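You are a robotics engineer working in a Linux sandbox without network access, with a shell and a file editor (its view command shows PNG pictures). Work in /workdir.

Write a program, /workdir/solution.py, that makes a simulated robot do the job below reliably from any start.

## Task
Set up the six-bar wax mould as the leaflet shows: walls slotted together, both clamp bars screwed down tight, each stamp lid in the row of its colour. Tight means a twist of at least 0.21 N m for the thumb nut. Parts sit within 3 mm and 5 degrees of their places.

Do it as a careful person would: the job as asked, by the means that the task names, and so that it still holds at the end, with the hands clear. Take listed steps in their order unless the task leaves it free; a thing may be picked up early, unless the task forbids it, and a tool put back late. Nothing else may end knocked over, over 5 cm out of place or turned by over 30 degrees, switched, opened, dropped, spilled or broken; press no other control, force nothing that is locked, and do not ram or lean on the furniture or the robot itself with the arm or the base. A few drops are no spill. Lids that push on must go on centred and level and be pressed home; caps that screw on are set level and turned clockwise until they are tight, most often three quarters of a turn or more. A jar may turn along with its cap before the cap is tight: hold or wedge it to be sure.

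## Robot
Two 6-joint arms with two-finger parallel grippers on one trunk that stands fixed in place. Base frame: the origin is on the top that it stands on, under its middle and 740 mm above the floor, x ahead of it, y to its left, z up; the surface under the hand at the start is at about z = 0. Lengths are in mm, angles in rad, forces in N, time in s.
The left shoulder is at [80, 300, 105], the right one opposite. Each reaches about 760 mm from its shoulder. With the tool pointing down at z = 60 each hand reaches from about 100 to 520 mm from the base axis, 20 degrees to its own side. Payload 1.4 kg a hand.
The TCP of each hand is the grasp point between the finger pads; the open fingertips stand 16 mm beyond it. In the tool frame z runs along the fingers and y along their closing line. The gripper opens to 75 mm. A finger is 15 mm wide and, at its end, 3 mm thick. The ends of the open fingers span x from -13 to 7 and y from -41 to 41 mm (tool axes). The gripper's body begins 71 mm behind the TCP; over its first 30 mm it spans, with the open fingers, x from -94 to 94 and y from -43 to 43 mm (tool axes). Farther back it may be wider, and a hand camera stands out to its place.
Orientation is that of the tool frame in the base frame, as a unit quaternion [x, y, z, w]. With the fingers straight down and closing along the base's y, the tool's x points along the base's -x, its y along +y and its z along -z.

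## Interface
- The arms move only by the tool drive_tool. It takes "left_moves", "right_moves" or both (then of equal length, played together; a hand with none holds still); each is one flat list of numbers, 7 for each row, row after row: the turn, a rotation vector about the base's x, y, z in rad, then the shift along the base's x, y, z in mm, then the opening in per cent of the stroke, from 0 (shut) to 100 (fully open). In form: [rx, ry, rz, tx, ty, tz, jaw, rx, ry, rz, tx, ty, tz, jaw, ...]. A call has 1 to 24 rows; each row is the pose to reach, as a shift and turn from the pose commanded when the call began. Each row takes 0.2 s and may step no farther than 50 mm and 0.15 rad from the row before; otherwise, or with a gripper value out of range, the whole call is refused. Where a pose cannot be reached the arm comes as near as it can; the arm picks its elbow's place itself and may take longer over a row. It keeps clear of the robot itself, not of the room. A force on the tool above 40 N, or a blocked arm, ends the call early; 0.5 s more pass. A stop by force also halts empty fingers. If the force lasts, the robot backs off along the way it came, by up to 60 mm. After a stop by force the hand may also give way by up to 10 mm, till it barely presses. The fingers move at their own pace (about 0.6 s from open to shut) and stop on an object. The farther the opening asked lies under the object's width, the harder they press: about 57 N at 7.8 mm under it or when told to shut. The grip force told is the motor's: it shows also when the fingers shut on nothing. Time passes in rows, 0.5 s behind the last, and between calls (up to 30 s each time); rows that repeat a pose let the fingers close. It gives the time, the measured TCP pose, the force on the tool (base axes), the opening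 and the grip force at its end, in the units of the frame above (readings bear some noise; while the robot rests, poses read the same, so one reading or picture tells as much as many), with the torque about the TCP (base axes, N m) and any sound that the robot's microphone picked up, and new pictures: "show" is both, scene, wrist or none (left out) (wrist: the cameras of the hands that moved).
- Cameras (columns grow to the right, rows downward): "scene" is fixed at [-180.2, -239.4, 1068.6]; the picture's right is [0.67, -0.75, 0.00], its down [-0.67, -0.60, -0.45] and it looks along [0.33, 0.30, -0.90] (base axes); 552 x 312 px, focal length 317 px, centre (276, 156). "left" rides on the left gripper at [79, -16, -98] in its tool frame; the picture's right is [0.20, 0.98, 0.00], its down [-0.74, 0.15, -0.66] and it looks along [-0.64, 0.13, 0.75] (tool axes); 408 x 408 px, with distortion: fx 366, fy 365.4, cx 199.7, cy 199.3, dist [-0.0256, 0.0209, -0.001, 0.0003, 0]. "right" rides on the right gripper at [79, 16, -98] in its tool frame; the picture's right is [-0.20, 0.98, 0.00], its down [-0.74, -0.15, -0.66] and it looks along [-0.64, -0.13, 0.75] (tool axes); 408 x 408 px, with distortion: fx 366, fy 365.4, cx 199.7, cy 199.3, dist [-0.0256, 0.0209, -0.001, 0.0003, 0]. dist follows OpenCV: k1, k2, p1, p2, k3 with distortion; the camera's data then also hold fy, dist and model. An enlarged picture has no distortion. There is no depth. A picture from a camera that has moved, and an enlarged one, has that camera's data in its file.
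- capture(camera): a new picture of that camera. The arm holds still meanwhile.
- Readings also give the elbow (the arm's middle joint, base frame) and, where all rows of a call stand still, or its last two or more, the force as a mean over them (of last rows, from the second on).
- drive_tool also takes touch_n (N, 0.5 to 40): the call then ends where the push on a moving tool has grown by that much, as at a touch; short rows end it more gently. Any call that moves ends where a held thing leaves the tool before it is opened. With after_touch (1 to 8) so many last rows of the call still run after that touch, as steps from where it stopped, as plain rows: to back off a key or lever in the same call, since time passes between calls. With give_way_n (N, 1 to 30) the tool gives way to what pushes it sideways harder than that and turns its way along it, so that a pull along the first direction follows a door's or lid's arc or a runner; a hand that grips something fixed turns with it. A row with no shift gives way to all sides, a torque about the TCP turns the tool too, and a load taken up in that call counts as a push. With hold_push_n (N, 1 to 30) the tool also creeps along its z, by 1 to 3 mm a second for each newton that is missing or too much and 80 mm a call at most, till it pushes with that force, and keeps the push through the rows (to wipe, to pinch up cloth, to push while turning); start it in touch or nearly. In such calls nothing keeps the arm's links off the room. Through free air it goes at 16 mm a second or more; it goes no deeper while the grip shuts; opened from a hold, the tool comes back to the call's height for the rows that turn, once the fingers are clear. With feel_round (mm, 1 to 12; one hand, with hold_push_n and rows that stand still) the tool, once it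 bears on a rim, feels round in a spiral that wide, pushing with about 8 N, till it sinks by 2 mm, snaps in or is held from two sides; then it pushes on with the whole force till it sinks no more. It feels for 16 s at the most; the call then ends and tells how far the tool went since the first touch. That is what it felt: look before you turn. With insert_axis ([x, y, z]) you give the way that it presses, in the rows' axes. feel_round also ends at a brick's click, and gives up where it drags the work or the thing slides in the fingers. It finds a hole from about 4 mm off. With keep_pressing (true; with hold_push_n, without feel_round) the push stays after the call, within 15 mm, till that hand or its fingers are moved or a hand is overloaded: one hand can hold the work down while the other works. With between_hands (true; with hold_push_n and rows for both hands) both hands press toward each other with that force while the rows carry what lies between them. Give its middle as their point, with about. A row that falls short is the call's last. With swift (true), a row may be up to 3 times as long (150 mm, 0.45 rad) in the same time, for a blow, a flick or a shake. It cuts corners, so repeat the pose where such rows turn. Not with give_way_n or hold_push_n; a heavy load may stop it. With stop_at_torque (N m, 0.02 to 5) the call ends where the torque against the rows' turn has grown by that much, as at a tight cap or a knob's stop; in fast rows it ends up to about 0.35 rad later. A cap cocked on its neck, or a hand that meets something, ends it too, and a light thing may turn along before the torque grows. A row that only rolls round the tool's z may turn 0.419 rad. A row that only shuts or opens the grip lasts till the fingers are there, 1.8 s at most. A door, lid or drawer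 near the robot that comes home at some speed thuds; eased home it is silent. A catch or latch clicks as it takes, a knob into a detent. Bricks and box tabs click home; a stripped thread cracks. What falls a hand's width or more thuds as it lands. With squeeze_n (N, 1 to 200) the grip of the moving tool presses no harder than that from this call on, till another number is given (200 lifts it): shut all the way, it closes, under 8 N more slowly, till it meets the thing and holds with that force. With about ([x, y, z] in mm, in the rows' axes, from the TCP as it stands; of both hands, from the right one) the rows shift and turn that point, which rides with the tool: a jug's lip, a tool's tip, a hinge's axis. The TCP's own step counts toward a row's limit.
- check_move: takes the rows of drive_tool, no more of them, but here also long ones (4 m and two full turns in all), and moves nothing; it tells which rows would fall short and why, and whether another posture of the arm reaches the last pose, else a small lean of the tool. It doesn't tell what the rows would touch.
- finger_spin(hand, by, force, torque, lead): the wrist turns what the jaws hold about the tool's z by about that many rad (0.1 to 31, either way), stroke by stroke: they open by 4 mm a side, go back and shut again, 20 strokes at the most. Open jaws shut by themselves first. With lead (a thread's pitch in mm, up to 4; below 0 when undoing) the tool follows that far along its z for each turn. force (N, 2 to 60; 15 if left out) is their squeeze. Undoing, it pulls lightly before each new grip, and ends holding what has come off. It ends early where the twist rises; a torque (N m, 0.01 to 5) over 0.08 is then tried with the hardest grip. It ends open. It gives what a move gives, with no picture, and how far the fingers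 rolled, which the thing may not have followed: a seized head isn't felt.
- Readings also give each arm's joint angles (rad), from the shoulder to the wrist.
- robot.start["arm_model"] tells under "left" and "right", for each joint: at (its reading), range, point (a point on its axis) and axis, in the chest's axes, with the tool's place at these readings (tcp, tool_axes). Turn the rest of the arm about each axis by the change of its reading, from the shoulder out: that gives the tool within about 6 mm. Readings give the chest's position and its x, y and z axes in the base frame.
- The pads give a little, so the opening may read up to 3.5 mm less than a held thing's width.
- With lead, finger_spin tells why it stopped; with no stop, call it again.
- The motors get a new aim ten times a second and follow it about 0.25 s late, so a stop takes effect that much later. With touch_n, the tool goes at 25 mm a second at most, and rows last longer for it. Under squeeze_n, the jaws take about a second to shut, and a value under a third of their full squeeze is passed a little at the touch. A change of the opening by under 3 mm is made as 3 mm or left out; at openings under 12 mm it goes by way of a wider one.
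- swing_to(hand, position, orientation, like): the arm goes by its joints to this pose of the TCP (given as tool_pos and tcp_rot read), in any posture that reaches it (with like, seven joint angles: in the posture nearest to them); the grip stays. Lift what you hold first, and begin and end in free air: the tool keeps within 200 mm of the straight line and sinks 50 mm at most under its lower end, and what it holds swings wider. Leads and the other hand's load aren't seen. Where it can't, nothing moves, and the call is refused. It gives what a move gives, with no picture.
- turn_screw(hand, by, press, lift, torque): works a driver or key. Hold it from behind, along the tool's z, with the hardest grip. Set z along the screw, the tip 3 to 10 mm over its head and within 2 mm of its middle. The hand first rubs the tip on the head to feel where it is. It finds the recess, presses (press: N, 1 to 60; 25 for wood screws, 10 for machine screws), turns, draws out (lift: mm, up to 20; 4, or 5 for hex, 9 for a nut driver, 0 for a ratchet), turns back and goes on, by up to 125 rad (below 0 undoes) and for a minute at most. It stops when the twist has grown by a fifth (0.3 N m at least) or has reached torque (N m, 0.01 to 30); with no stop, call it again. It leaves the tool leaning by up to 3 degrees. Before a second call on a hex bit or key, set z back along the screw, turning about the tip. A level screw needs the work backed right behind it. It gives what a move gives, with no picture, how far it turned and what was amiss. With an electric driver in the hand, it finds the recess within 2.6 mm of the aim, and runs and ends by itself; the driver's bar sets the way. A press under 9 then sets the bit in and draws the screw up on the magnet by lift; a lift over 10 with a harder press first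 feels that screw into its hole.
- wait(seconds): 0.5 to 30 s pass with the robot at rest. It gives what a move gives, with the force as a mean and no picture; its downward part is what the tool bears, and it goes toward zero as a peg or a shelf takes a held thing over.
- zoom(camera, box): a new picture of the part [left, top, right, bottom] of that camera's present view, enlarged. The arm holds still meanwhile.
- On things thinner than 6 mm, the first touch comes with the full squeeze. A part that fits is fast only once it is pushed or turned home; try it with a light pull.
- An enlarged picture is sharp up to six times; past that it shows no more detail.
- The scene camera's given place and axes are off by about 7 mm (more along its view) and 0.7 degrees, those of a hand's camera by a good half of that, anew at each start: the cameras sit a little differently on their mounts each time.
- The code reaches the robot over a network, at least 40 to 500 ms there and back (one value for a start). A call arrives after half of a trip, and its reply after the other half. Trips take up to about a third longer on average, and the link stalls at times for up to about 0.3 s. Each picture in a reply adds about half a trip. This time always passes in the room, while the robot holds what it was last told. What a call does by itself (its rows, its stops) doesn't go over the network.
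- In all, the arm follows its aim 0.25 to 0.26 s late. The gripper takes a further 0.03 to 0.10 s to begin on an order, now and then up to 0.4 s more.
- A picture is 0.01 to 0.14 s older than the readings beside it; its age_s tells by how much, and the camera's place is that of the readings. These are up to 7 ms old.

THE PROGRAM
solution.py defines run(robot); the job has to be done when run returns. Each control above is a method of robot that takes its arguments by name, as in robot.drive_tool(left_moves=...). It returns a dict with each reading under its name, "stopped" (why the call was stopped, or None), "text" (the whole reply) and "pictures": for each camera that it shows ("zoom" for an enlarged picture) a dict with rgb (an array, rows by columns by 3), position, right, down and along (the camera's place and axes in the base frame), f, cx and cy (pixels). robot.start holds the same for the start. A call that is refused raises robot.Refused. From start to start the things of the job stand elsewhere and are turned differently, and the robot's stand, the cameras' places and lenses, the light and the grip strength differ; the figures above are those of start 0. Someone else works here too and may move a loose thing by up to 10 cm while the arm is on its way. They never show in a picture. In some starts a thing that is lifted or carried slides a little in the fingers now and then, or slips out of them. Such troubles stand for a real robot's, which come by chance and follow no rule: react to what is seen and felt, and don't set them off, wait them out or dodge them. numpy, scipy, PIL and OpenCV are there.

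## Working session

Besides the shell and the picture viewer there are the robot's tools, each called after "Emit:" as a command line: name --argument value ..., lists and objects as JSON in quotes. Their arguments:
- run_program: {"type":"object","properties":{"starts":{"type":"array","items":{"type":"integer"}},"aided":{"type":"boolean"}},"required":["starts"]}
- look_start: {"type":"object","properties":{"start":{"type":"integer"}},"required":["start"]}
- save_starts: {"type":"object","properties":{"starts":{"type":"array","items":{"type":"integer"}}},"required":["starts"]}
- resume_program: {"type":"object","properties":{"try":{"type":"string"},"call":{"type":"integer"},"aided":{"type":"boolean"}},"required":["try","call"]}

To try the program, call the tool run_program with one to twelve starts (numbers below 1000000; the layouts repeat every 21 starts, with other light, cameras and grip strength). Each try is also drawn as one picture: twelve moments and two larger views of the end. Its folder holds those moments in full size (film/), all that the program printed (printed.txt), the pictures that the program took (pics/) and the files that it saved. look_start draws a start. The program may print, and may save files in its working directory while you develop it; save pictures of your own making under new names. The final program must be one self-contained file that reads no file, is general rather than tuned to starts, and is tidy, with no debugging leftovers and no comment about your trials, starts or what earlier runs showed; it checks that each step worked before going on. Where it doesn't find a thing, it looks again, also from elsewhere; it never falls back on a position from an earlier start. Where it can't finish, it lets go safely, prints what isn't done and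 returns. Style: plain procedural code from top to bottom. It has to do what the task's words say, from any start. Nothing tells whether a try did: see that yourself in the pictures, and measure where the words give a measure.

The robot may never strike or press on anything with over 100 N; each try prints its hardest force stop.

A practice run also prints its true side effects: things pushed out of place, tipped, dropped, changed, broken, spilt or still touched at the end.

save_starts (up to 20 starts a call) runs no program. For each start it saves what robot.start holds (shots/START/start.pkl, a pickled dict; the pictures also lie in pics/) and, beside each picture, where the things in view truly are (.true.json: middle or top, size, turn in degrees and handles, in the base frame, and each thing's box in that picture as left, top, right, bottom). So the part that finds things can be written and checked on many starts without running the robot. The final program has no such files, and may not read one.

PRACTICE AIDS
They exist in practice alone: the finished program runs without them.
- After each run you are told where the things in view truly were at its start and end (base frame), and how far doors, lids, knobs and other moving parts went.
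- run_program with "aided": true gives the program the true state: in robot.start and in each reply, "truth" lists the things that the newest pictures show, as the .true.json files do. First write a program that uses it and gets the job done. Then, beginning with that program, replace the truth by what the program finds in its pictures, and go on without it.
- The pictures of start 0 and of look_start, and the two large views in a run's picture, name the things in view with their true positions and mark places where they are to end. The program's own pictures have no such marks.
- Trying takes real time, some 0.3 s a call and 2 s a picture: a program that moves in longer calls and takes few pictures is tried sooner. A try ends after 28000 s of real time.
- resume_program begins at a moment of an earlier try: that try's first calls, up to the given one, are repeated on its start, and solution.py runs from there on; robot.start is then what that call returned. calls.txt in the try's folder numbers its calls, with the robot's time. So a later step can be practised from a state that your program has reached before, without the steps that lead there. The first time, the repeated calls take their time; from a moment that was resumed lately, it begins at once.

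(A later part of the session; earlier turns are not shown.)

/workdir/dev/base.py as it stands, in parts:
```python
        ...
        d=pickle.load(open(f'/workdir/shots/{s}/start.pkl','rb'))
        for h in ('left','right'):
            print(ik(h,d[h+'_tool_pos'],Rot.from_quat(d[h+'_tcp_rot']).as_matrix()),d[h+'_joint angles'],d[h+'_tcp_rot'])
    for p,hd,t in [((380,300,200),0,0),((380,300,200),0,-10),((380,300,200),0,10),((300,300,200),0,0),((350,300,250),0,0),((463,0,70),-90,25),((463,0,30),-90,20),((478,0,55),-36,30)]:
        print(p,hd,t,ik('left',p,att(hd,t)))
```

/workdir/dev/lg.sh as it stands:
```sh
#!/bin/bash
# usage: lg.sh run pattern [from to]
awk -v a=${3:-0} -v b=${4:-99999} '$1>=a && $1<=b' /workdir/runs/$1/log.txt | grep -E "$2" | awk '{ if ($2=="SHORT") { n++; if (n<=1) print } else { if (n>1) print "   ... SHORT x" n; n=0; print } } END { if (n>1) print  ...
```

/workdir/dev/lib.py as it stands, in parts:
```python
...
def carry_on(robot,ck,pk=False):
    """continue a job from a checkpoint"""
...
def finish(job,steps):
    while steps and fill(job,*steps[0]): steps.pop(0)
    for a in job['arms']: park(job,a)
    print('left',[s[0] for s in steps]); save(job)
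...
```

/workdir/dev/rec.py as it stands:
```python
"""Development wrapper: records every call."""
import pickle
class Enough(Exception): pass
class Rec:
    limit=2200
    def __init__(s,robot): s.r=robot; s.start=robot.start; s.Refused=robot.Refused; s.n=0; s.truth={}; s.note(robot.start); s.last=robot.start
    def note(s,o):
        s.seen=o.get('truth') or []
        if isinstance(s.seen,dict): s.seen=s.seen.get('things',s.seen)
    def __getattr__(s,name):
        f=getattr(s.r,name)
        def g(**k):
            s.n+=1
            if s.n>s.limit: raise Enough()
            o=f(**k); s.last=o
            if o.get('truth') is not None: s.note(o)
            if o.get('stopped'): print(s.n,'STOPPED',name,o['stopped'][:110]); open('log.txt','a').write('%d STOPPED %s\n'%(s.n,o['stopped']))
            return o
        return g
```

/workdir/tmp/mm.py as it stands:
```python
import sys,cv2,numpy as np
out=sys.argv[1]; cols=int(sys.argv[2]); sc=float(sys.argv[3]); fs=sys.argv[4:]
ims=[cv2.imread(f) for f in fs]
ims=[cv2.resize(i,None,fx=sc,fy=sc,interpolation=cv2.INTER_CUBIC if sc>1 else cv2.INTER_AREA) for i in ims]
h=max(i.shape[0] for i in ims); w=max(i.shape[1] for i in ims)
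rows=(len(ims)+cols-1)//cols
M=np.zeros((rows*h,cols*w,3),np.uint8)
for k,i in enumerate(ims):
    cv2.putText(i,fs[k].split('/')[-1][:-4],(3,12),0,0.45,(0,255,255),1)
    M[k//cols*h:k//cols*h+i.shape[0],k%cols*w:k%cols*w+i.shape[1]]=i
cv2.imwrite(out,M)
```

View /workdir/tmp/a.png

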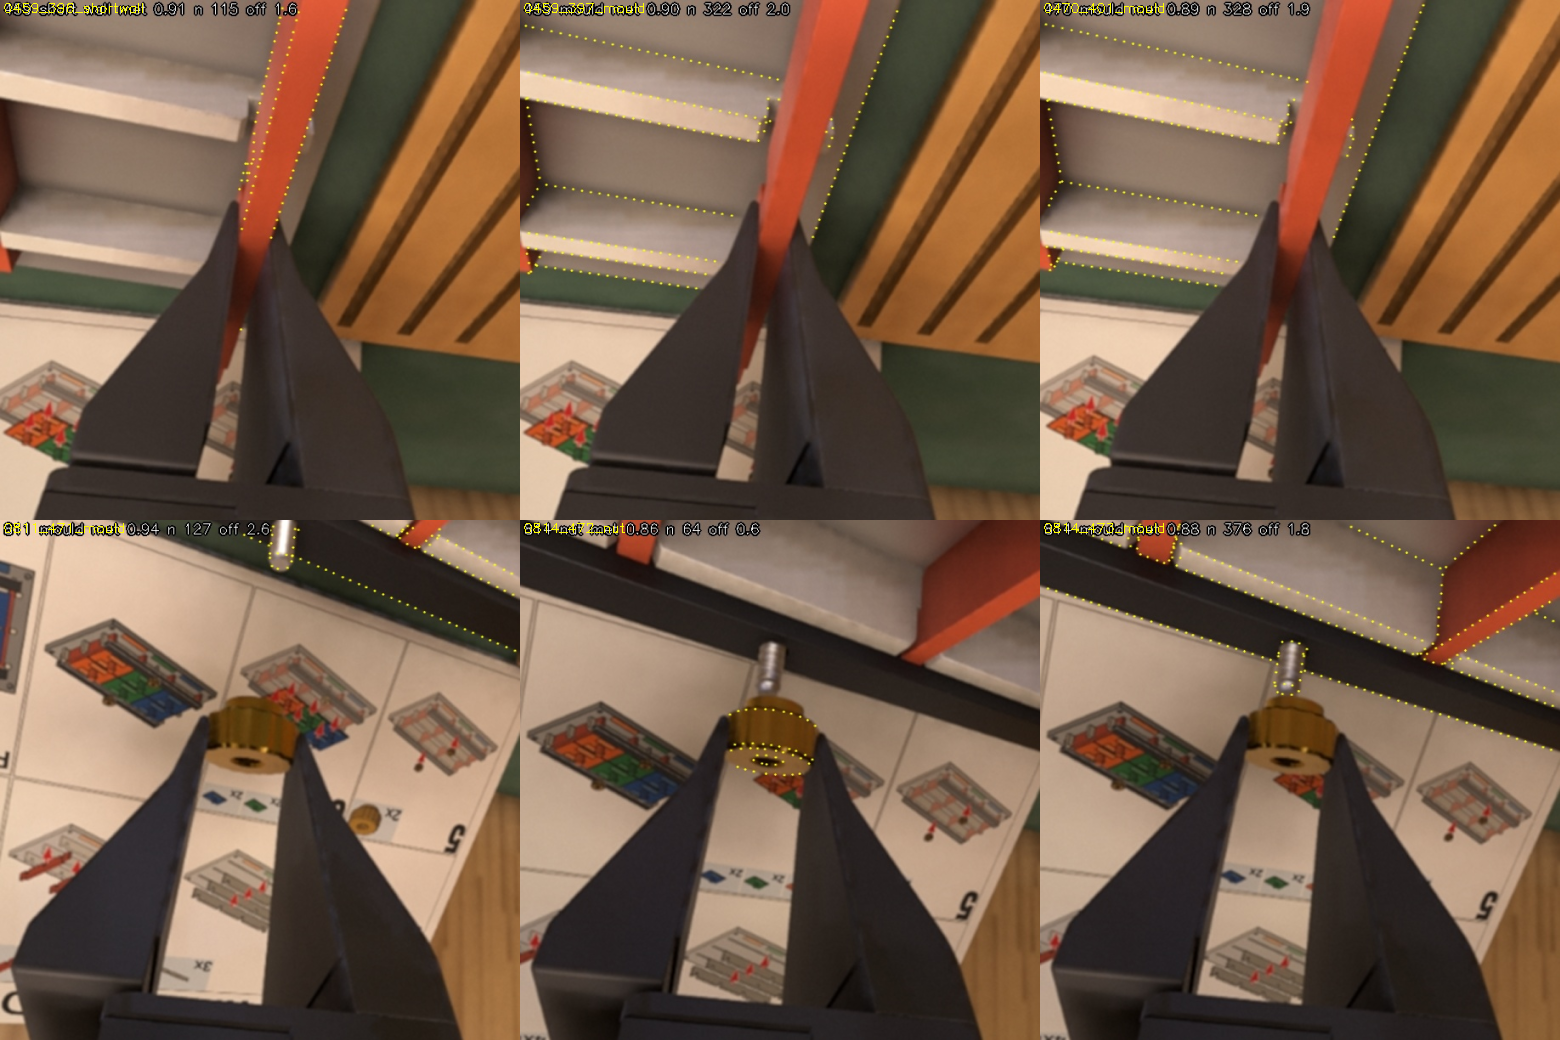

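```bash
cd /workdir; ls runs/046_start93/film; ls runs/046_start93/pics | awk -F_ '$1>=845' | head -12 | tr '\n' ' '; ls runs/046_start93/pics | tail -3; W=150 dev/lg.sh 046_start93 "MOVE|OUTCOME|NOPATH|SHORT|BARRED|gripped" 850 2300 | head -30
```

```text
00_0s.png
01_71s.png
02_207s.png
03_433s.png
04_735s.png
05_1123s.png
06_1535s.png
07_2337s.png
08_2728s.png
09_3186s.png
10_3919s.png
11_4547s.png
1000_left.json 1000_left.png 1003_left.json 1003_left.png 1008_right.json 1008_right.png 1013_left.json 1013_left.png 1017_right.json 1017_right.png 1020_right.json 1020_right.png 990_right.png
995_right.json
995_right.png
850   OUTCOME None []
1464   MOVE nut [  53. -176.] -> [78.  0.] relay [140.   0.] cost 11.8 right spot 2 tilt -20 bank 0 head 92 t 1017
1479   gripped 26.5
1490   OUTCOME False [([143.0, -1.0, 9.0], 92.0, 0)]
1496   MOVE nut [140.  -0.] -> [78.  0.]  cost 2.6 left spot -6 tilt 30 bank -0 head 240 t 1074
1509   gripped 26.3
1665   OUTCOME False []
1665   MOVE nut [261. 580.] -> [78.  0.]  cost 2.6 left spot -6 tilt 30 bank -0 head 45 t 1383
1677   gripped 26.5
1833   OUTCOME False []
1833   MOVE nut [261. 580.] -> [78.  0.]  cost 2.6 left spot -6 tilt 30 bank -0 head 45 t 1646
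1845   gripped 26.8
2001   OUTCOME False []
2001   MOVE nut [339. 502.] -> [78.  0.]  cost 2.6 left spot -6 tilt 30 bank 0 head 45 t 1902
2017   gripped 26.5
2173   OUTCOME False []
2173   MOVE nut [259. 580.] -> [78.  0.]  cost 2.6 left spot -6 tilt 30 bank 0 head 75 t 2158
2186   gripped 26.0
```

View /workdir/runs/046_start93/film.png

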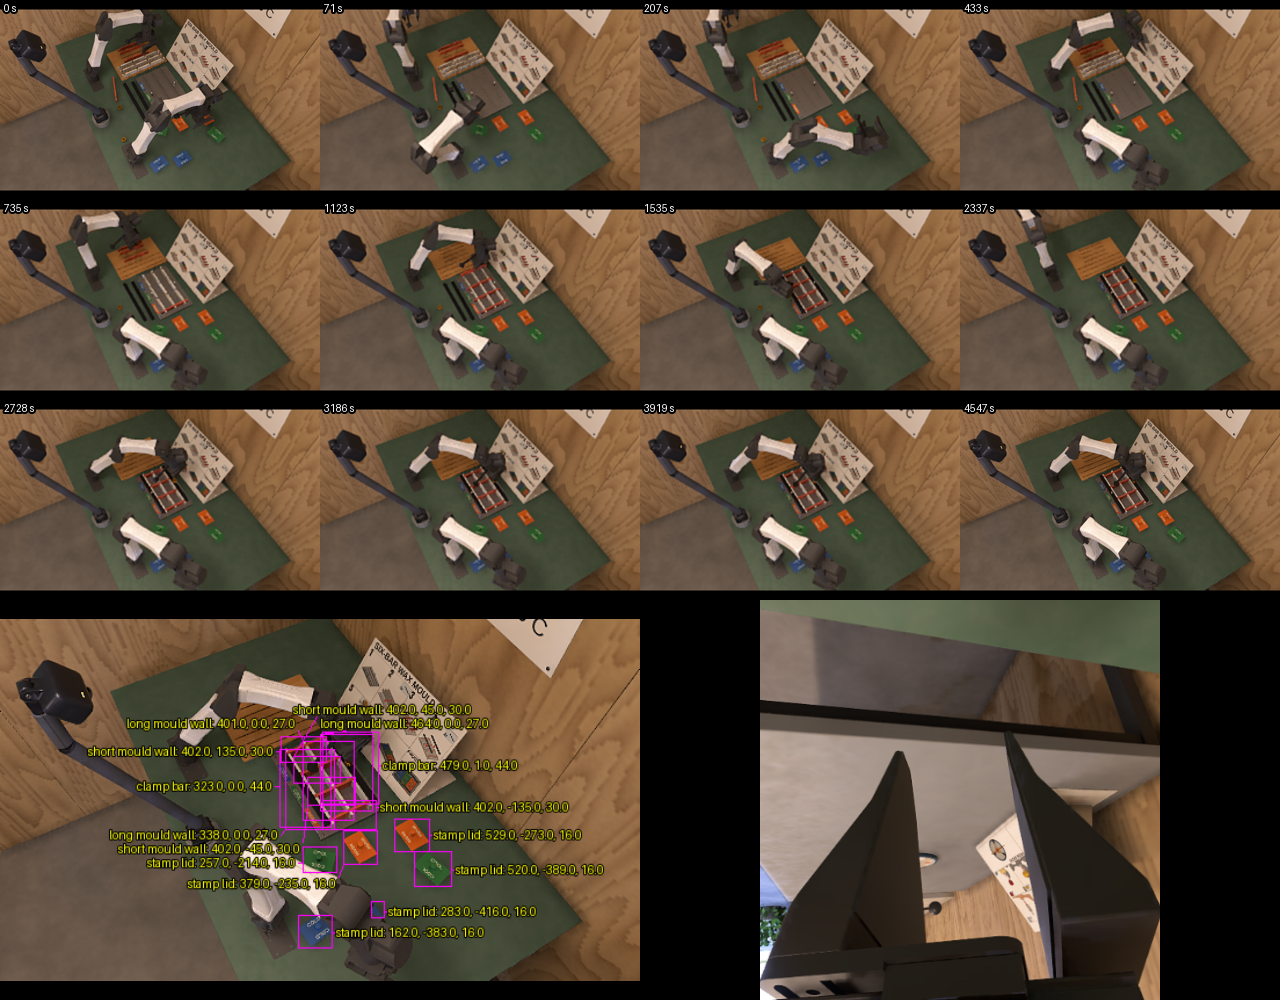

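```bash
cd /workdir; for r in runs/04[046]_start*; do grep -E "MOVE nut|sweep" $r/log.txt | grep -v relay | sed -e 's/ twists.*//' -e 's/cost//' | awk -v r=$(basename $r) '{ if ($2=="MOVE") m=$0; else print r, m, "|", $2,$3,$4,$5 }' | sed -e 's/MOVE nut//' -e 's/bank.*head/head/' -e 's/ t [0-9]* / /' -e 's/  */ /g' | grep -- "-> \[78" | head -1; done | cut -c1-130
```

```text
040_start44 514 [363. -65.] -> [78. 0.] 1.3 left spot -4 tilt 15 head 317 | sweep 120 turned 2230
040_start48 604 [ 220. -254.] -> [78. 0.] 5.8 left spot -6 tilt 35 head 274 | sweep 110 turned 2276
040_start49 500 [ 302. -369.] -> [78. 0.] 2.7 right spot -6 tilt 30 head 51 | sweep 95 turned 2350
040_start50 558 [ 174. -174.] -> [78. 0.] 1.5 left spot -4 tilt 20 head 246 | sweep 120 turned 2230
040_start51 635 [117. 23.] -> [78. 0.] 2.8 left spot -6 tilt 30 head 193 | sweep 95 turned 2326
040_start54 598 [ 330. -511.] -> [78. 0.] 2.5 right spot -5 tilt 25 head 319 | sweep 95 turned 2328
040_start55 641 [128. -26.] -> [78. 0.] 1.9 left spot -4 tilt 20 head 181 | sweep 120 turned 2230
040_start56 509 [ 362. -504.] -> [78. 0.] 2.6 right spot -5 tilt 25 head 320 | sweep 85 turned 2125
040_start59 550 [ 40. -562.] -> [78. 0.] 0.8 right spot -3 tilt 10 head 211 | sweep 120 turned 2222
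044_start63 538 [225. -43.] -> [78. 0.] 0.7 left spot -2 tilt 5 head 27 | sweep 120 turned 2230
044_start67 701 [255. 30.] -> [78. 0.] 2.8 right spot -6 tilt 30 head 58 | sweep 95 turned 2326
044_start72 640 [120. 22.] -> [78. 0.] 3.0 right spot -6 tilt 30 head 172 | sweep 95 turned 2342
044_start76 1374 [120. 66.] -> [78. 0.] 1.1 left spot -2 tilt 5 head 324 | sweep 120 turned 240
044_start78 580 [224. 15.] -> [78. 0.] 0.8 left spot -3 tilt 10 head 311 | sweep 120 turned 2260
044_start79 637 [ 306. -341.] -> [78. 0.] 2.6 right spot -5 tilt 25 head 288 | sweep 90 turned 2230
044_start80 633 [ 197. -306.] -> [78. 0.] 1.0 right spot -3 tilt 10 head 284 | sweep 120 turned 2222
044_start81 689 [330. 25.] -> [78. 0.] 0.6 left spot -2 tilt -0 head 222 | sweep 120 turned 2252
044_start82 740 [ 227. -137.] -> [78. 0.] 1.1 left spot -4 tilt 15 head 297 | sweep 120 turned 2230
044_start83 727 [124. -72.] -> [78. 0.] 2.5 left spot -5 tilt 25 head 251 | sweep 90 turned 2206
046_start101 722 [ 197. -306.] -> [78. 0.] 1.0 right spot -3 tilt 10 head 71 | sweep 120 turned 2334
046_start93 791 [114. 22.] -> [78. 0.] 3.1 left spot -6 tilt 35 head 198 | sweep 115 turned 115
046_start95 552 [ 225. -319.] -> [78. 0.] 2.6 right spot -5 tilt 25 head 65 | sweep 90 turned 2222
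046_start97 522 [130. -27.] -> [78. 0.] 0.7 left spot -3 tilt 10 head 273 | sweep 120 turned 2230grep: runs/040_start46/log.txt: No such file or directory
```

```bash
cd /workdir; ls runs/046_start93/fits | awk -F_ '($1>=1510 && $1<=1570)' | tr '\n' ' '; W=100 dev/lg.sh 046_start93 "rim|dab" 1510 1530 | head; cd runs/046_start93/fits;  python3 ../../../tmp/mm.py /workdir/tmp/a.png 3 0.85 0865* 0868* $(ls | awk -F_ '($1>=1510 && $1<=1525)' | grep mould | head -2) ../film/07_2337s.png
```

```text
1514_578_nut.jpg 1514_579_mould.jpg 1517_580_nut.jpg 1517_581_mould.jpg 1562_582_nut.jpg 1562_583_mould.jpg 1565_584_nut.jpg 1565_585_mould.jpg 1523   rim 9.1
1524   dab [-0.2 -0.2] [ 1.59 -2.43 -0.17]
1525   dab [-0.2  0.2] [1.32 0.17 0.01]
1526   dab [-0.2 -0.2] [ 0.6  -0.4   0.62]
1527   dab [-0.6  0.2] [ 0.31  0.46 -0.09]
1528   dab [-1.  -0.2] [-0.81 -1.63  0.65]
1529   dab [-1.   0.2] [-0.07  0.14 -0.24]
1530   dab [-1.4  0.6] [-0.89  0.58 -0.02]
```

View /workdir/tmp/a.png

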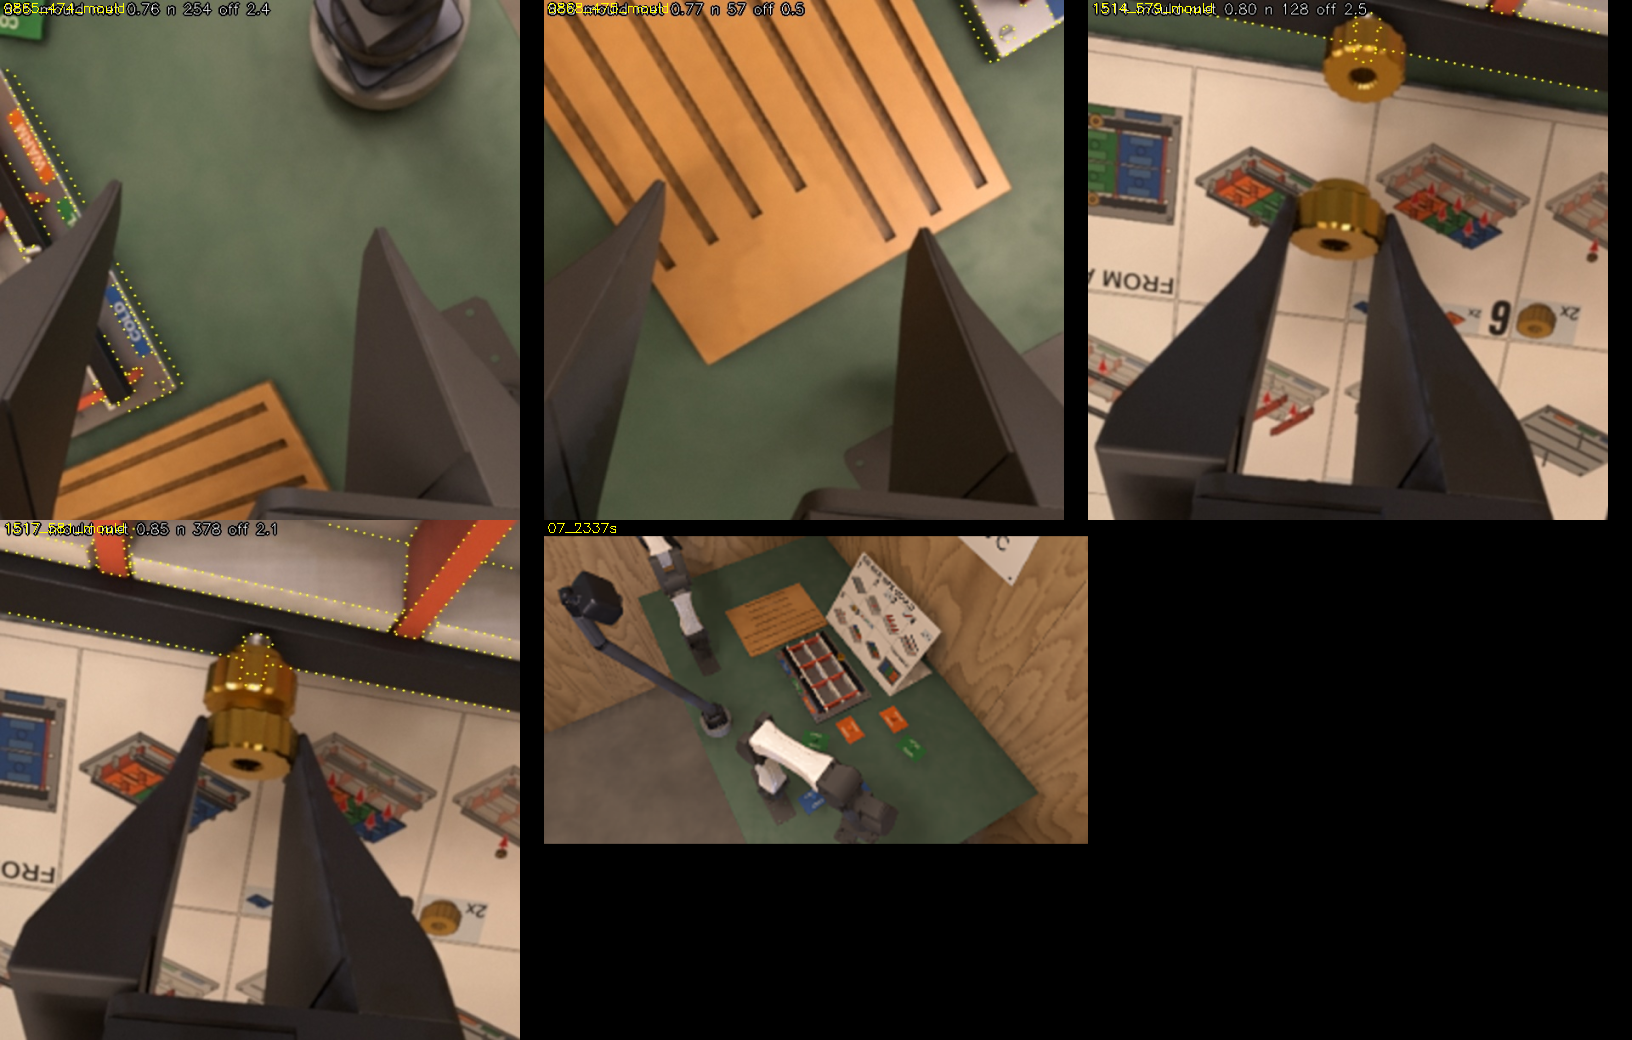

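```bash
cd /workdir; for r in runs/04[046]_start*; do [ -f $r/log.txt ] && awk -v r=$(basename $r) '$2=="MOVE"{k=$3; s=""; sp=$0; sub(/.*cost [0-9.]* /,"",sp); sub(/ bank.*/,"",sp)} k=="bar" && ($2=="low"||$2=="swayed"){s=s" "substr($2,1,1) $(NF)} k=="bar"&&$2=="seen"{s=s" top"$(NF)} k=="bar"&&$2=="OUTCOME"&&s!=""{print substr(r,10), sp, s, $3}' $r/log.txt; done | column -c 200 | cut -c1-200
```

```text
bash: column: command not found
```

```bash
cd /workdir; for r in runs/04[046]_start*; do [ -f $r/log.txt ] && awk -v r=$(basename $r) '$2=="MOVE"{k=$3; s=""; sp=$0; sub(/.*spot/,"",sp); sub(/ bank.*/,"",sp); sub(/ tilt /,"/",sp)} k=="bar" && ($2=="low"||$2=="swayed"){s=s" "substr($2,1,1) $(NF)} k=="bar"&&$2=="seen"{s=s" T"$(NF)} k=="bar"&&$2=="OUTCOME"&&s!=""{print substr(r,10) sp s, substr($3,1,1)}' $r/log.txt; done | paste -d'|' - - - | cut -c1-200
```

```text
44 -10/10 l4.6 s1.3 T-0.4 T|44 -87/45 l2.2 T-0.0 T|48 -19/25 l1.5 T-0.2 T
48 12/5 l2.7 T-0.6 T|49 -20/30 l10.1 s3.6 T-0.3 T|49 -9/5 l7.4 s7.2 s1.6 T-1.0 T
50 14/-10 l0.1 T0.6 T|50 -11/20 l6.6 s2.7 T-0.2 T|51 -20/30 l8.9 s8.9 s-0.4 T3.4 T2.8 T
51 -11/15 l11.6 s6.0 s5.9 T-0.4 T|54 -19/25 l8.0 s1.0 T13.4 T5.5 F|54 81/-15 l7.3 s0.3 T13.4 T-0.2 T
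54 -9/5 l6.9 s-0.1 T-0.7 T|55 6/-5 l4.9 s0.7 T-0.3 T|55 -18/20 l3.2 T-0.2 T
56 -19/25 l9.4 s2.5 T-0.3 T|56 -10/10 l2.8 T-0.7 T|59 -10/10 l2.2 T0.2 T
59 44/-0 l8.6 s10.0 s8.9 T-0.2 T|63 -1/-0 l6.0 s-1.7 T0.2 T|63 -2/-0 l6.3 s5.6 s5.9 T-1.5 T
67 -20/30 l5.9 s1.7 T4.0 T4.6 F|67 -51/35 l7.4 s2.6 T0.1 T|67 -9/5 l2.3 T-0.4 T
72 -20/30 l10.5 s5.2 s1.6 T2.9 T|72 -9/5 l1.7 T-0.2 T|76 6/-5 l5.5 s0.3 T-0.5 T
76 15/-15 l4.9 s4.6 s5.9 T-0.6 T|78 -1/-5 l5.3 s3.3 T1.2 T|78 -2/-0 l4.1 s3.7 T7.3 T7.4 F
78 13/-5 l5.0 s4.5 s5.3 T-0.8 T|79 -19/25 l8.3 s2.6 T-0.3 T|79 42/10 l2.7 T-0.1 T
80 -10/10 l1.8 T12.3 T-0.1 T|80 -49/20 l4.8 s5.1 s3.8 T0.0 T|81 -2/-0 l2.7 T11.8 T4.1 F
81 -2/-0 l4.4 s3.2 T-0.3 T|81 -2/-0 l3.3 T0.0 T|82 -1/-5 l3.0 T-0.9 T
82 47/-20 l6.6 s6.6 s6.4 T0.2 T|83 -19/25 l4.8 s-0.2 T11.8 T5.4 F|83 -20/30 l5.6 s-0.4 T2.1 T
83 -9/5 l6.2 s0.5 T-0.3 T|101 -10/10 l2.3 T12.0 T0.1 T|101 -49/15 l20.3 s20.1 s19.5 l24.0 s23.8 s23.7 F
101 -2/5 l8.0 s8.5 s9.1 T-0.2 T|102 -1/-0 l3.6 T10.7 T3.1 F|93 -20/30 l5.8 s3.1 T0.4 T
93 -9/5 l4.0 s4.2 s4.7 T-0.7 T|95 -19/25 l6.9 s1.3 T-0.1 T|95 6/-0 l-0.1 T-1.1 T
97 6/-5 l7.5 s3.0 T1.4 T|97 15/-15 l6.7 s7.9 s7.4 T-0.0 T|
```

```bash
cd /workdir; for r in runs/0[34]*_start*; do grep -H "held thing\|left the\|STOPPED" $r/printed.txt 2>/dev/null | cut -c6-170 | grep -v "force on the tool" | head -3; done | head -40
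```

```text
035_start11/printed.txt:958 STOPPED drive_tool stopped in row 4 (right hand): the arm was blocked; the commanded pose is now the measured one
038_start10/printed.txt:1044 STOPPED drive_tool stopped in row 13 (right hand): the held thing left the tool; the commanded pose is now the measured one
038_start2/printed.txt:1094 STOPPED drive_tool stopped in row 5 (left hand): the held thing left the tool; the commanded pose is now the measured one
040_start44/printed.txt:433 STOPPED drive_tool stopped in row 5 (left hand): the held thing left the tool; the commanded pose is now the measured one
040_start49/printed.txt:824 STOPPED drive_tool stopped in row 5 (right hand): the held thing left the tool; the commanded pose is now the measured one
040_start54/printed.txt:337 STOPPED drive_tool stopped in row 5 (left hand): the held thing left the tool; the commanded pose is now the measured one
044_start67/printed.txt:1037 STOPPED drive_tool stopped in row 2 (right hand): the held thing left the tool; the commanded pose is now the measured one
044_start76/printed.txt:1033 STOPPED drive_tool stopped in row 7 (left hand): the held thing left the tool; the commanded pose is now the measured one
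046_start100/printed.txt:376 STOPPED drive_tool stopped in row 7 (left hand): the held thing left the tool; the commanded pose is now the measured one
046_start88/printed.txt:1743 STOPPED drive_tool stopped in row 8 (left hand): the held thing left the tool; the commanded pose is now the measured one
```

```bash
cd /workdir; for p in "038_start10 1044" "038_start2 1094" "040_start44 433" "040_start49 824" "040_start54 337" "044_start67 1037" "044_start76 1033" "046_start100 376" "046_start88 1743"; do set -- $p; echo "== $1"; [ -f runs/$1/log.txt ] && awk -v n=$2 '$2=="MOVE" && $1<n {m=$0} $2=="gripped" && $1<n {g=$0} $1>=n && ($2=="OUTCOME"||$2=="MOVE") && c<3 {if(!c++) {print substr(m,1,100); print g}; print substr($0,1,110)}' runs/$1/log.txt; done; grep -c . /dev/null; grep -h "OUTCOME None" runs/04[046]*/log.txt | wc -l
```

```text
== 038_start10
1028   MOVE lid [ 673. -165.] -> [-31.5   0. ] relay [140.   0.] cost 8.4 right spot -2 tilt 45 t 66

1047   OUTCOME None [([142.0, -2.0, 16.0], 55.0, 0)]
1152   MOVE lid [142.  -1.] -> [-31.5   0. ]  cost 0.4 left spot -1 tilt 5 t 708
1189   OUTCOME True [([369.0, 200.0, 54.0], 90.0, 0)]
== 038_start2
1080   MOVE nut [365. -65.] -> [-78.   0.]  cost 0.9 left spot -1 tilt 5 t 622

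1097   OUTCOME None []
== 040_start44
417   MOVE bar [251. 152.] -> [78.  0.]  cost 1.3 left spot -1 tilt -5 bank 0 head 281 t 192
432   gripped 19.7
436   OUTCOME False []
436   MOVE bar [251. 152.] -> [78.  0.]  cost 1.6 left spot -10 tilt 10 bank -0 head 282 t 201
476   OUTCOME True [([479.0, 201.0, 44.0], 90.0, 0)]
== 040_start49
810   MOVE lid [ 460. -261.] -> [ 31.5 -90. ]  cost 0.8 right spot 2 tilt 10 bank 0 head 90 t 479
823   gripped 16.8
827   OUTCOME False []
827   MOVE lid [ 461. -261.] -> [ 31.5 -90. ]  cost 0.8 right spot 3 tilt 10 bank -0 head 300 t 488
896   OUTCOME True [([433.0, -90.0, 54.0], 88.0, 0)]
== 040_start54
324   MOVE short wall [326. 520.] -> [   0. -135.]  cost 3.5 left spot -38 tilt 35 bank 0 head 332 t
336   gripped 7.5
340   OUTCOME False []
340   MOVE short wall [372. 357.] -> [   0. -135.]  cost 3.6 left spot -38 tilt 35 bank 0 head 0 t 128
371   OUTCOME True [([401.0, -135.0, 30.0], 0.0, 0)]
== 044_start67
901   MOVE nut [ 182. -213.] -> [-78.   0.]  cost 1.8 right spot -2 tilt -0 bank 0 head 94 t 624
915   gripped 26.7
1043   OUTCOME None []
== 044_start76
1018   MOVE nut [168.  63.] -> [78.  0.]  cost 0.7 left spot -3 tilt 10 bank 0 head 288 t 472
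1032   gripped 27.0
1035   OUTCOME False []
1178   MOVE nut [169.  63.] -> [78.  0.]  cost 0.6 left spot -3 tilt 10 bank 0 head 318 t 513
1181   OUTCOME None []
== 046_start100
362   MOVE short wall [375. 360.] -> [  0. 135.]  cost 0.7 left spot 20 tilt 5 bank 0 head 0 t 222
375   gripped 7.5
378   OUTCOME False []
378   MOVE short wall [377. 360.] -> [  0. 135.]  cost 0.7 left spot -34 tilt 5 bank -0 head 360 t 230
386   OUTCOME False []
== 046_start88
1729   MOVE long wall [ 82. 610.] -> [63.  0.]  cost 2.0 left spot -30 tilt 25 bank -0 head 59 t 150
1741   gripped 7.5
1748   OUTCOME None []
1953   MOVE long wall [381. 265.] -> [63.  0.]  cost 2.1 left spot -30 tilt 25 bank 0 head 0 t 1717
2021   OUTCOME False []
0
16
```

```bash
cd /workdir; cat > solution.py <<'E'
def run(robot):
    s=robot.start
    print({k:s[k] for k in s if k.startswith('left_')})
    for i in range(2):
        r=robot.wait(seconds=0.5); print(r['left_wrist_force'],r['left_moment'],r['left_joint angles'])
    r=robot.drive_tool(left_moves=[0,0,0,0,0,0,0]*2,show='none'); print(r['text'][:700])
E
```

```text
(no output)
```

Emit:
resume_program --try "046_start93" --call 841

```text
start 93: the program ran to its end; ended at 1687 s after 3 calls; force stops 0; side effects: cast nut is still touched; picture: runs/047_start93/film.png
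truly, at the start (base frame, mm): long mould wall middle [376.0, 212.0, 21.0], turned 0.0 degrees; long mould wall middle [376.0, 248.0, 21.0], turned 0.0 degrees; long mould wall middle [376.0, 284.0, 21.0], turned 0.0 degrees; short mould wall middle [376.0, 320.0, 18.0], turned 0.0 degrees; short mould wall middle [147.0, 155.0, 14.0], turned 73.0 degrees; short mould wall middle [376.0, 392.0, 18.0], turned 0.0 degrees; short mould wall middle [376.0, 428.0, 18.0], turned 0.0 degrees; clamp bar middle [215.0, 22.0, 6.0], turned -90.0 degrees; clamp bar middle [262.0, 8.0, 6.0], turned -91.0 degrees; stamp lid middle [283.0, -416.0, 16.0], turned -177.0 degrees; stamp lid middle [162.0, -383.0, 16.0], turned -173.0 degrees; stamp lid middle [520.0, -389.0, 16.0], turned -75.0 degrees; stamp lid middle [257.0, -214.0, 16.0], turned -41.0 degrees; stamp lid middle [379.0, -235.0, 16.0], turned -88.0 degrees; stamp lid middle [529.0, -273.0, 16.0], turned 91.0 degrees; thumb nut middle [58.0, -173.0, 9.0], turned -145.0 degrees
truly, at the end (base frame, mm): long mould wall middle [464.0, 0.0, 27.0], turned -90.0 degrees; long mould wall middle [338.0, 0.0, 27.0], turned -90.0 degrees; long mould wall middle [401.0, 0.0, 27.0], turned -90.0 degrees; short mould wall middle [402.0, -45.0, 30.0], turned 0.0 degrees; short mould wall middle [402.0, -135.0, 30.0], turned 0.0 degrees; short mould wall middle [402.0, 45.0, 30.0], turned 0.0 degrees; short mould wall middle [402.0, 135.0, 30.0], turned 0.0 degrees; clamp bar middle [323.0, 0.0, 44.0], turned -90.0 degrees; clamp bar middle [479.0, 1.0, 44.0], turned -90.0 degrees; stamp lid middle [283.0, -416.0, 16.0], turned -177.0 degrees; stamp lid middle [162.0, -383.0, 16.0], turned -173.0 degrees; stamp lid middle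 [520.0, -389.0, 16.0], turned -75.0 degrees; stamp lid middle [257.0, -214.0, 16.0], turned -41.0 degrees; stamp lid middle [379.0, -235.0, 16.0], turned -88.0 degrees; stamp lid middle [529.0, -273.0, 16.0], turned 91.0 degrees; thumb nut middle [479.0, 0.0, 66.0], turned -33.0 degrees
{'left_tool_pos': [481.1, 4.6, 84.3], 'left_tcp_rot': [0.73, 0.61, -0.241, 0.193], 'left_wrist_force': [1.6, -2.6, 1.2], 'left_moment': [0.18, -0.59, 0.11], 'left_opening': 25.0, 'left_grasp_force': 53.9, 'left_joint angles': [0.496, 0.932, 0.0, 0.663, 1.339, 0.976, -1.189], 'left_elbow': [264.0, 190.0, 262.9]}
[-3.0, -0.6, -1.2] [0.1, -0.4, 0.0] [0.496, 0.932, 0.0, 0.661, 1.34, 0.976, -1.189]
[-3.3, 0.1, 0.2] [0.09, -0.32, -0.03] [0.496, 0.932, 0.0, 0.661, 1.34, 0.972, -1.189]
time_s: 1686.5
left_tool_pos: [481.0, 4.6, 84.1]
left_tcp_rot: [0.729, 0.61, -0.243, 0.193]
left_wrist_force: [-1.3, -0.4, -0.7]
left_mean force: [-2.28, -0.2, 0.11]
left_moment: [0.03, -0.33, 0.0]
left_opening: 25.2
left_grasp_force: 53.8
left_joint angles: [0.496, 0.932, 0.0, 0.661, 1.34, 0.97, -1.189]
left_elbow: [264.0, 190.0, 262.1]
right_tool_pos: [188.6, -556.0, 233.3]
right_tcp_rot: [0.508, 0.832, -0.117, 0.192]
right_wrist_force: [0.2, -0.3, 0.4]
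right_mean force: [0.02, -0.23, 0.16]
right_moment: [-0.01, 0.0, 0.02]
right_opening: 39.0
right_grasp_force: 0.1
right_joint angles: [-1.105, -0.115, 0.0, 1.513, 1.29, 1.567, -0.009]
right_elbow: [55.2, -291.0, 367.0]
left joints allow a t
```

```bash
cd /workdir; python3 - <<'E'
s=open('dev/rec.py').read()
s=s.replace("""            return o
        return g""","""            for h in ('left','right'):
                F=o.get(h+'_wrist_force')
                if F is not None and sum(x*x for x in F)>22**2: open('log.txt','a').write('%d   FORCE %s %s %s\\n'%(s.n,h,F,o.get(h+'_joint angles')))
            if s.trace and name=='drive_tool':
                h=[x for x in k if x.endswith('_moves')][0][:-6]
                open('trace.txt','a').write('%d rows %d last %s F %s M %s q %s jaw %s\\n'%(s.n,len(k[h+'_moves'])//7,[round(x,3) for x in k[h+'_moves'][-7:]],o[h+'_wrist_force'],o[h+'_moment'],o[h+'_joint angles'],o[h+'_opening']))
            return o
        return g""").replace("limit=2200","limit=2200; trace=True")
open('dev/rec.py','w').write(s)
E
cat > solution.py <<'E'
import sys; sys.path.insert(0,'/workdir/dev'); import lib
def run(robot):
    job,steps=lib.carry_on(robot,'046_start93/ck_791.pkl',True)
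    job['robot'].limit=860
    try: lib.finish(job,steps[:1])
    except Exception as e: print(repr(e))
E
```

```text
(no output)
```

Emit:
resume_program --try "046_start93" --call 791

```text
start 93: the program ran to its end; ended at 1704 s after 69 calls; force stops 0; side effects: cast nut is still touched; picture: runs/048_start93/film.png
truly, at the start (base frame, mm): long mould wall middle [376.0, 212.0, 21.0], turned 0.0 degrees; long mould wall middle [376.0, 248.0, 21.0], turned 0.0 degrees; long mould wall middle [376.0, 284.0, 21.0], turned 0.0 degrees; short mould wall middle [376.0, 320.0, 18.0], turned 0.0 degrees; short mould wall middle [147.0, 155.0, 14.0], turned 73.0 degrees; short mould wall middle [376.0, 392.0, 18.0], turned 0.0 degrees; short mould wall middle [376.0, 428.0, 18.0], turned 0.0 degrees; clamp bar middle [215.0, 22.0, 6.0], turned -90.0 degrees; clamp bar middle [262.0, 8.0, 6.0], turned -91.0 degrees; stamp lid middle [283.0, -416.0, 16.0], turned -177.0 degrees; stamp lid middle [162.0, -383.0, 16.0], turned -173.0 degrees; stamp lid middle [520.0, -389.0, 16.0], turned -75.0 degrees; stamp lid middle [257.0, -214.0, 16.0], turned -41.0 degrees; stamp lid middle [379.0, -235.0, 16.0], turned -88.0 degrees; stamp lid middle [529.0, -273.0, 16.0], turned 91.0 degrees; thumb nut middle [58.0, -173.0, 9.0], turned -145.0 degrees
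truly, at the end (base frame, mm): long mould wall middle [464.0, 0.0, 27.0], turned -90.0 degrees; long mould wall middle [338.0, 0.0, 27.0], turned -90.0 degrees; long mould wall middle [401.0, 0.0, 27.0], turned -90.0 degrees; short mould wall middle [402.0, -45.0, 30.0], turned 0.0 degrees; short mould wall middle [402.0, -135.0, 30.0], turned 0.0 degrees; short mould wall middle [402.0, 45.0, 30.0], turned 0.0 degrees; short mould wall middle [402.0, 135.0, 30.0], turned 0.0 degrees; clamp bar middle [323.0, 0.0, 44.0], turned -90.0 degrees; clamp bar middle [479.0, 1.0, 44.0], turned -90.0 degrees; stamp lid middle [283.0, -416.0, 16.0], turned -177.0 degrees; stamp lid middle [162.0, -383.0, 16.0], turned -173.0 degrees; stamp lid middle [520.0, -389.0, 16.0], turned -75.0 degrees; stamp lid middle [257.0, -214.0, 16.0], turned -41.0 degrees; stamp lid middle [379.0, -235.0, 16.0], turned -88.0 degrees; stamp lid middle [529.0, -273.0, 16.0], turned 91.0 degrees; thumb nut middle [479.0, 0.0, 66.0], turned 82.0 degrees
Enough()
```

```bash
cd /workdir; awk '$1>=826' runs/048_start93/trace.txt | cut -c1-200 | sed -e 's/, /,/g' | tail -32; grep -E "on |FORCE" runs/048_start93/log.txt
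```

```text
826 rows 3 last [-0.027,-0.035,0.079,10.932,1.744,1.133,0.0] F [-5.7,4.6,-4.4] M [-0.04,0.01,-0.02] q [0.735,0.787,0.0,0.689,1.271,2.054,0.901] jaw 25.0
829 rows 7 last [-0.029,-0.014,-0.001,-0.836,3.884,-36.741,0.0] F [3.7,-5.8,1.1] M [0.05,0.04,-0.01] q [0.726,0.71,0.0,1.014,1.026,2.053,0.906] jaw 25.0
832 rows 2 last [0.019,0.021,-0.012,1.544,-3.041,-17.944,0.0] F [-3.3,1.1,0.7] M [-0.02,0.0,-0.01] q [0.726,0.712,0.0,1.033,0.991,2.051,0.897] jaw 25.0
833 rows 2 last [-0.024,-0.024,0.016,-1.379,1.521,18.516,0.0] F [0.3,-0.1,-3.0] M [-0.04,-0.01,-0.03] q [0.726,0.709,0.0,1.031,1.002,2.051,0.909] jaw 25.0
834 rows 11 last [0.033,0.047,-0.02,-0.021,3.237,-29.348,0.0] F [4.1,-3.9,5.5] M [0.07,0.13,0.0] q [0.716,0.712,0.0,1.037,0.976,2.046,0.885] jaw 25.0
835 rows 11 last [-0.012,-0.024,0.006,-5.177,-3.893,10.806,0.0] F [0.5,1.4,0.2] M [-0.07,0.0,-0.07] q [0.728,0.691,0.0,1.072,0.956,2.053,0.899] jaw 25.0
836 rows 11 last [0.007,0.024,0.004,0.353,2.732,-11.57,0.0] F [0.9,-1.9,4.0] M [0.08,0.15,-0.06] q [0.724,0.695,0.0,1.065,0.967,2.047,0.901] jaw 25.0
837 rows 11 last [0.008,-0.007,-0.004,-2.191,-2.096,0.373,0.0] F [-2.3,3.3,2.2] M [-0.04,-0.02,-0.01] q [0.728,0.696,0.0,1.066,0.967,2.053,0.902] jaw 25.0
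838 rows 11 last [-0.007,0.008,-0.001,-0.567,0.753,-0.898,0.0] F [2.9,-3.0,5.1] M [0.09,0.12,-0.02] q [0.728,0.691,0.0,1.073,0.963,2.049,0.902] jaw 25.0
839 rows 11 last [0.005,0.0,-0.005,3.918,2.627,0.619,0.0] F [3.1,-4.1,4.0] M [0.11,0.08,0.01] q [0.721,0.695,0.0,1.068,0.958,2.047,0.888] jaw 25.0
840 rows 11 last [0.003,-0.007,0.006,-3.417,-1.536,-0.287,0.0] F [4.2,-3.9,6.2] M [0.04,0.18,-0.05] q [0.726,0.688,0.0,1.08,0.958,2.053,0.901] jaw 25.0
841 rows 11 last [-0.009,0.006,-0.004,1.116,-2.792,0.547,0.0] F [0.5,-0.9,5.0] M [-0.01,0.02,0.02] q [0.726,0.696,0.0,1.065,0.967,2.047,0.897] jaw 25.0
842 rows 11 last [0.007,-0.008,0.012,4.346,4.199,0.814,0.0] F [-4.1,4.4,0.3] M [-0.03,-0.07,0.04] q [0.721,0.7,0.0,1.061,0.965,2.051,0.899] jaw 25.0
843 rows 11 last [-0.007,0.006,-0.011,-3.552,-5.598,-0.111,0.0] F [-0.9,2.0,3.2] M [0.04,0.08,0.01] q [0.726,0.703,0.0,1.051,0.977,2.047,0.901] jaw 25.0
844 rows 11 last [0.008,-0.006,0.003,2.267,2.296,0.612,0.0] F [3.8,-3.8,5.8] M [0.02,0.16,0.01] q [0.724,0.709,0.0,1.045,0.974,2.049,0.897] jaw 25.0
845 rows 11 last [-0.001,-0.0,0.0,-3.222,-2.542,-0.227,0.0] F [4.3,-3.9,5.3] M [0.09,0.15,-0.05] q [0.73,0.71,0.0,1.04,0.977,2.053,0.906] jaw 25.0
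846 rows 11 last [-0.015,-0.006,-0.003,-1.649,-0.912,6.726,0.0] F [4.1,-3.6,3.7] M [0.08,0.08,0.02] q [0.73,0.695,0.0,1.065,0.965,2.053,0.909] jaw 25.0
847 rows 11 last [-0.0,-0.001,-0.011,-1.822,2.999,2.889,0.0] F [5.0,-4.5,1.2] M [0.01,0.05,-0.01] q [0.731,0.682,0.0,1.091,0.955,2.039,0.899] jaw 25.0
848 rows 11 last [0.018,0.01,0.021,4.011,5.661,-11.507,0.0] F [1.7,-3.1,5.0] M [0.06,0.02,-0.04] q [0.726,0.684,0.0,1.087,0.953,2.047,0.901] jaw 25.0
849 rows 11 last [0.006,0.001,-0.01,2.329,1.863,0.212,0.0] F [-3.7,2.6,2.4] M [0.05,0.08,0.0] q [0.719,0.679,0.0,1.098,0.942,2.047,0.885] jaw 25.0
850 rows 11 last [-0.007,-0.002,0.002,-2.174,-4.793,0.346,0.0] F [3.3,-3.2,4.8] M [0.03,0.12,-0.1] q [0.724,0.686,0.0,1.082,0.956,2.051,0.895] jaw 25.0
851 rows 11 last [-0.001,-0.001,0.0,-2.501,-3.351,0.372,0.0] F [3.6,-3.9,6.7] M [0.09,0.17,-0.07] q [0.733,0.691,0.0,1.073,0.962,2.058,0.908] jaw 25.0
852 rows 11 last [-0.002,0.008,-0.006,4.412,3.725,-0.103,0.0] F [3.1,-3.1,5.8] M [0.02,0.15,0.06] q [0.723,0.698,0.0,1.063,0.963,2.047,0.89] jaw 25.0
853 rows 11 last [-0.013,-0.025,0.006,-4.639,-1.824,11.167,0.0] F [-0.4,0.0,0.3] M [-0.03,-0.01,-0.01] q [0.728,0.677,0.0,1.098,0.946,2.053,0.904] jaw 25.0
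854 rows 11 last [0.007,0.023,-0.006,2.095,-3.881,-10.546,0.0] F [0.0,0.6,1.8] M [0.05,0.01,-0.01] q [0.728,0.703,0.0,1.052,0.97,2.049,0.901] jaw 25.0
855 rows 11 last [-0.007,-0.023,0.006,-2.626,2.853,10.556,0.0] F [0.1,0.8,0.6] M [-0.01,-0.02,0.01] q [0.731,0.679,0.0,1.094,0.951,2.053,0.904] jaw 25.0
856 rows 11 last [0.015,0.028,-0.006,1.622,5.322,-12.806,0.0] F [0.3,-0.5,5.0] M [0.04,0.04,-0.05] q [0.724,0.682,0.0,1.091,0.955,2.049,0.895] jaw 25.0
857 rows 11 last [-0.007,-0.003,0.01,2.946,-1.081,0.864,0.0] F [3.2,-3.4,5.5] M [0.03,0.1,-0.03] q [0.721,0.689,0.0,1.079,0.956,2.046,0.895] jaw 25.0
858 rows 11 last [0.006,-0.01,-0.004,0.245,-5.284,2.043,0.0] F [0.9,-0.7,3.9] M [0.01,0.07,-0.01] q [0.728,0.702,0.0,1.058,0.965,2.056,0.902] jaw 25.0
859 rows 11 last [-0.008,0.008,-0.004,-4.083,-3.218,-0.754,0.0] F [-0.8,1.4,2.8] M [0.04,0.02,0.03] q [0.731,0.703,0.0,1.052,0.972,2.053,0.909] jaw 25.0
860 rows 11 last [0.001,0.001,0.0,-1.698,0.822,-0.727,0.0] F [2.9,-1.3,2.6] M [0.05,-0.02,0.06] q [0.735,0.703,0.0,1.077,0.963,2.047,0.909] jaw 25.0
```

```bash
cd /workdir; cat runs/048_start93/log.txt | cut -c1-110 | head -50; cat runs/048_start93/fits.txt | cut -c1-120
```

```text
808   MOVE nut [114.  22.] -> [78.  0.]  cost 3.1 left spot -6 tilt 35 bank 0 head 198 t -0
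822   gripped 25.0
834   rim 0.3
835   dab [-0.2 -0.2] [ 0.64 -0.96  0.8 ]
836   dab [-0.2  0.2] [0.29 0.52 0.06]
837   dab [-1.  -0.2] [-0.45 -0.1  -0.45]
838   dab [-1.  1.] [-1.24 -0.38 -0.18]
839   dab [1.4 0.6] [ 2.16  1.39 -0.3 ]
840   dab [-0.6  1.4] [-0.47  1.31 -0.41]
841   dab [ 1.4 -0.2] [-0.39 -0.09 -0.43]
842   dab [ 1.8 -0.2] [ 2.53  1.63 -0.78]
843   dab [ 1.8 -0.6] [ 0.09 -0.67 -0.06]
844   dab [ 1.8 -0.6] [ 2.32 -0.63 -0.8 ]
845   dab [-0.6 -2.2] [ 1.37 -3.24  0.3 ]
846   dab [-1.  -2.2] [-0.37 -1.8   0.48]
847   dab [-2.2  1. ] [-4.75 -1.62 -1.49]
848   dab [-2.2  1. ] [-1.33  0.6  -0.66]
849   dab [0.6 2.2] [ 0.74  4.11 -1.  ]
850   dab [0.6 1.8] [-0.1   2.07 -0.04]
851   dab [-2.2 -1.4] [-1.5  -1.56  0.33]
852   dab [1.4 0.2] [ 1.47  0.58 -0.51]
853   dab [-2.6  1. ] [-1.72  0.95 -0.  ]
854   dab [ 1.4 -1.8] [ 0.85 -2.21  0.18]
855   dab [-3.  -0.2] [-2.88 -0.04 -0.04]
856   dab [-1.8  2.6] [-1.65  2.95 -0.99]
857   dab [1.  2.2] [ 0.71  2.16 -0.79]
858   dab [ 2.2 -1.4] [ 1.51 -1.11 -0.56]
859   dab [-1. -3.] [ 0.11 -2.92  0.24]
860   dab [-2.2 -2.2] [-4.55 -2.9  -7.38]
812 nut met 0.87 n 82 off 1.1 x 0.85 [1.03 2.23 2.43] [ 0.02  0.05 -0.  ]
816 nut met 0.95 n 87 off 1.7 x 0.94 [ 0.56 -1.22  2.07] [ 0.06 -0.02  0.  ]
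820 nut met 0.83 n 83 off 1.4 x 0.81 [0.6  0.21 1.4 ] [-0.01  0.18  0.  ]
828 nut met 0.74 n 63 off 0.4 x 0.71 [ 0.17 -0.01  0.27] [-0.03  0.07 -0.  ]
828 nut met 0.77 n 65 off 0.3 x 0.70 [0.74 0.11 0.04] [-0.05  0.1   0.  ]
828 mould met 0.93 n 123 off 2.5 x 0.90 [ 0.87  0.55 -0.64] [-0.33  0.16  0.2 ]
831 nut met 0.88 n 64 off 0.4 x 0.86 [ 0.13 -0.03  0.35] [ 0.02 -0.05 -0.  ]
831 mould met 0.89 n 369 off 2.1 x 0.82 [ 1.24 -0.1   1.13] [-0.26  0.02  0.24]
```

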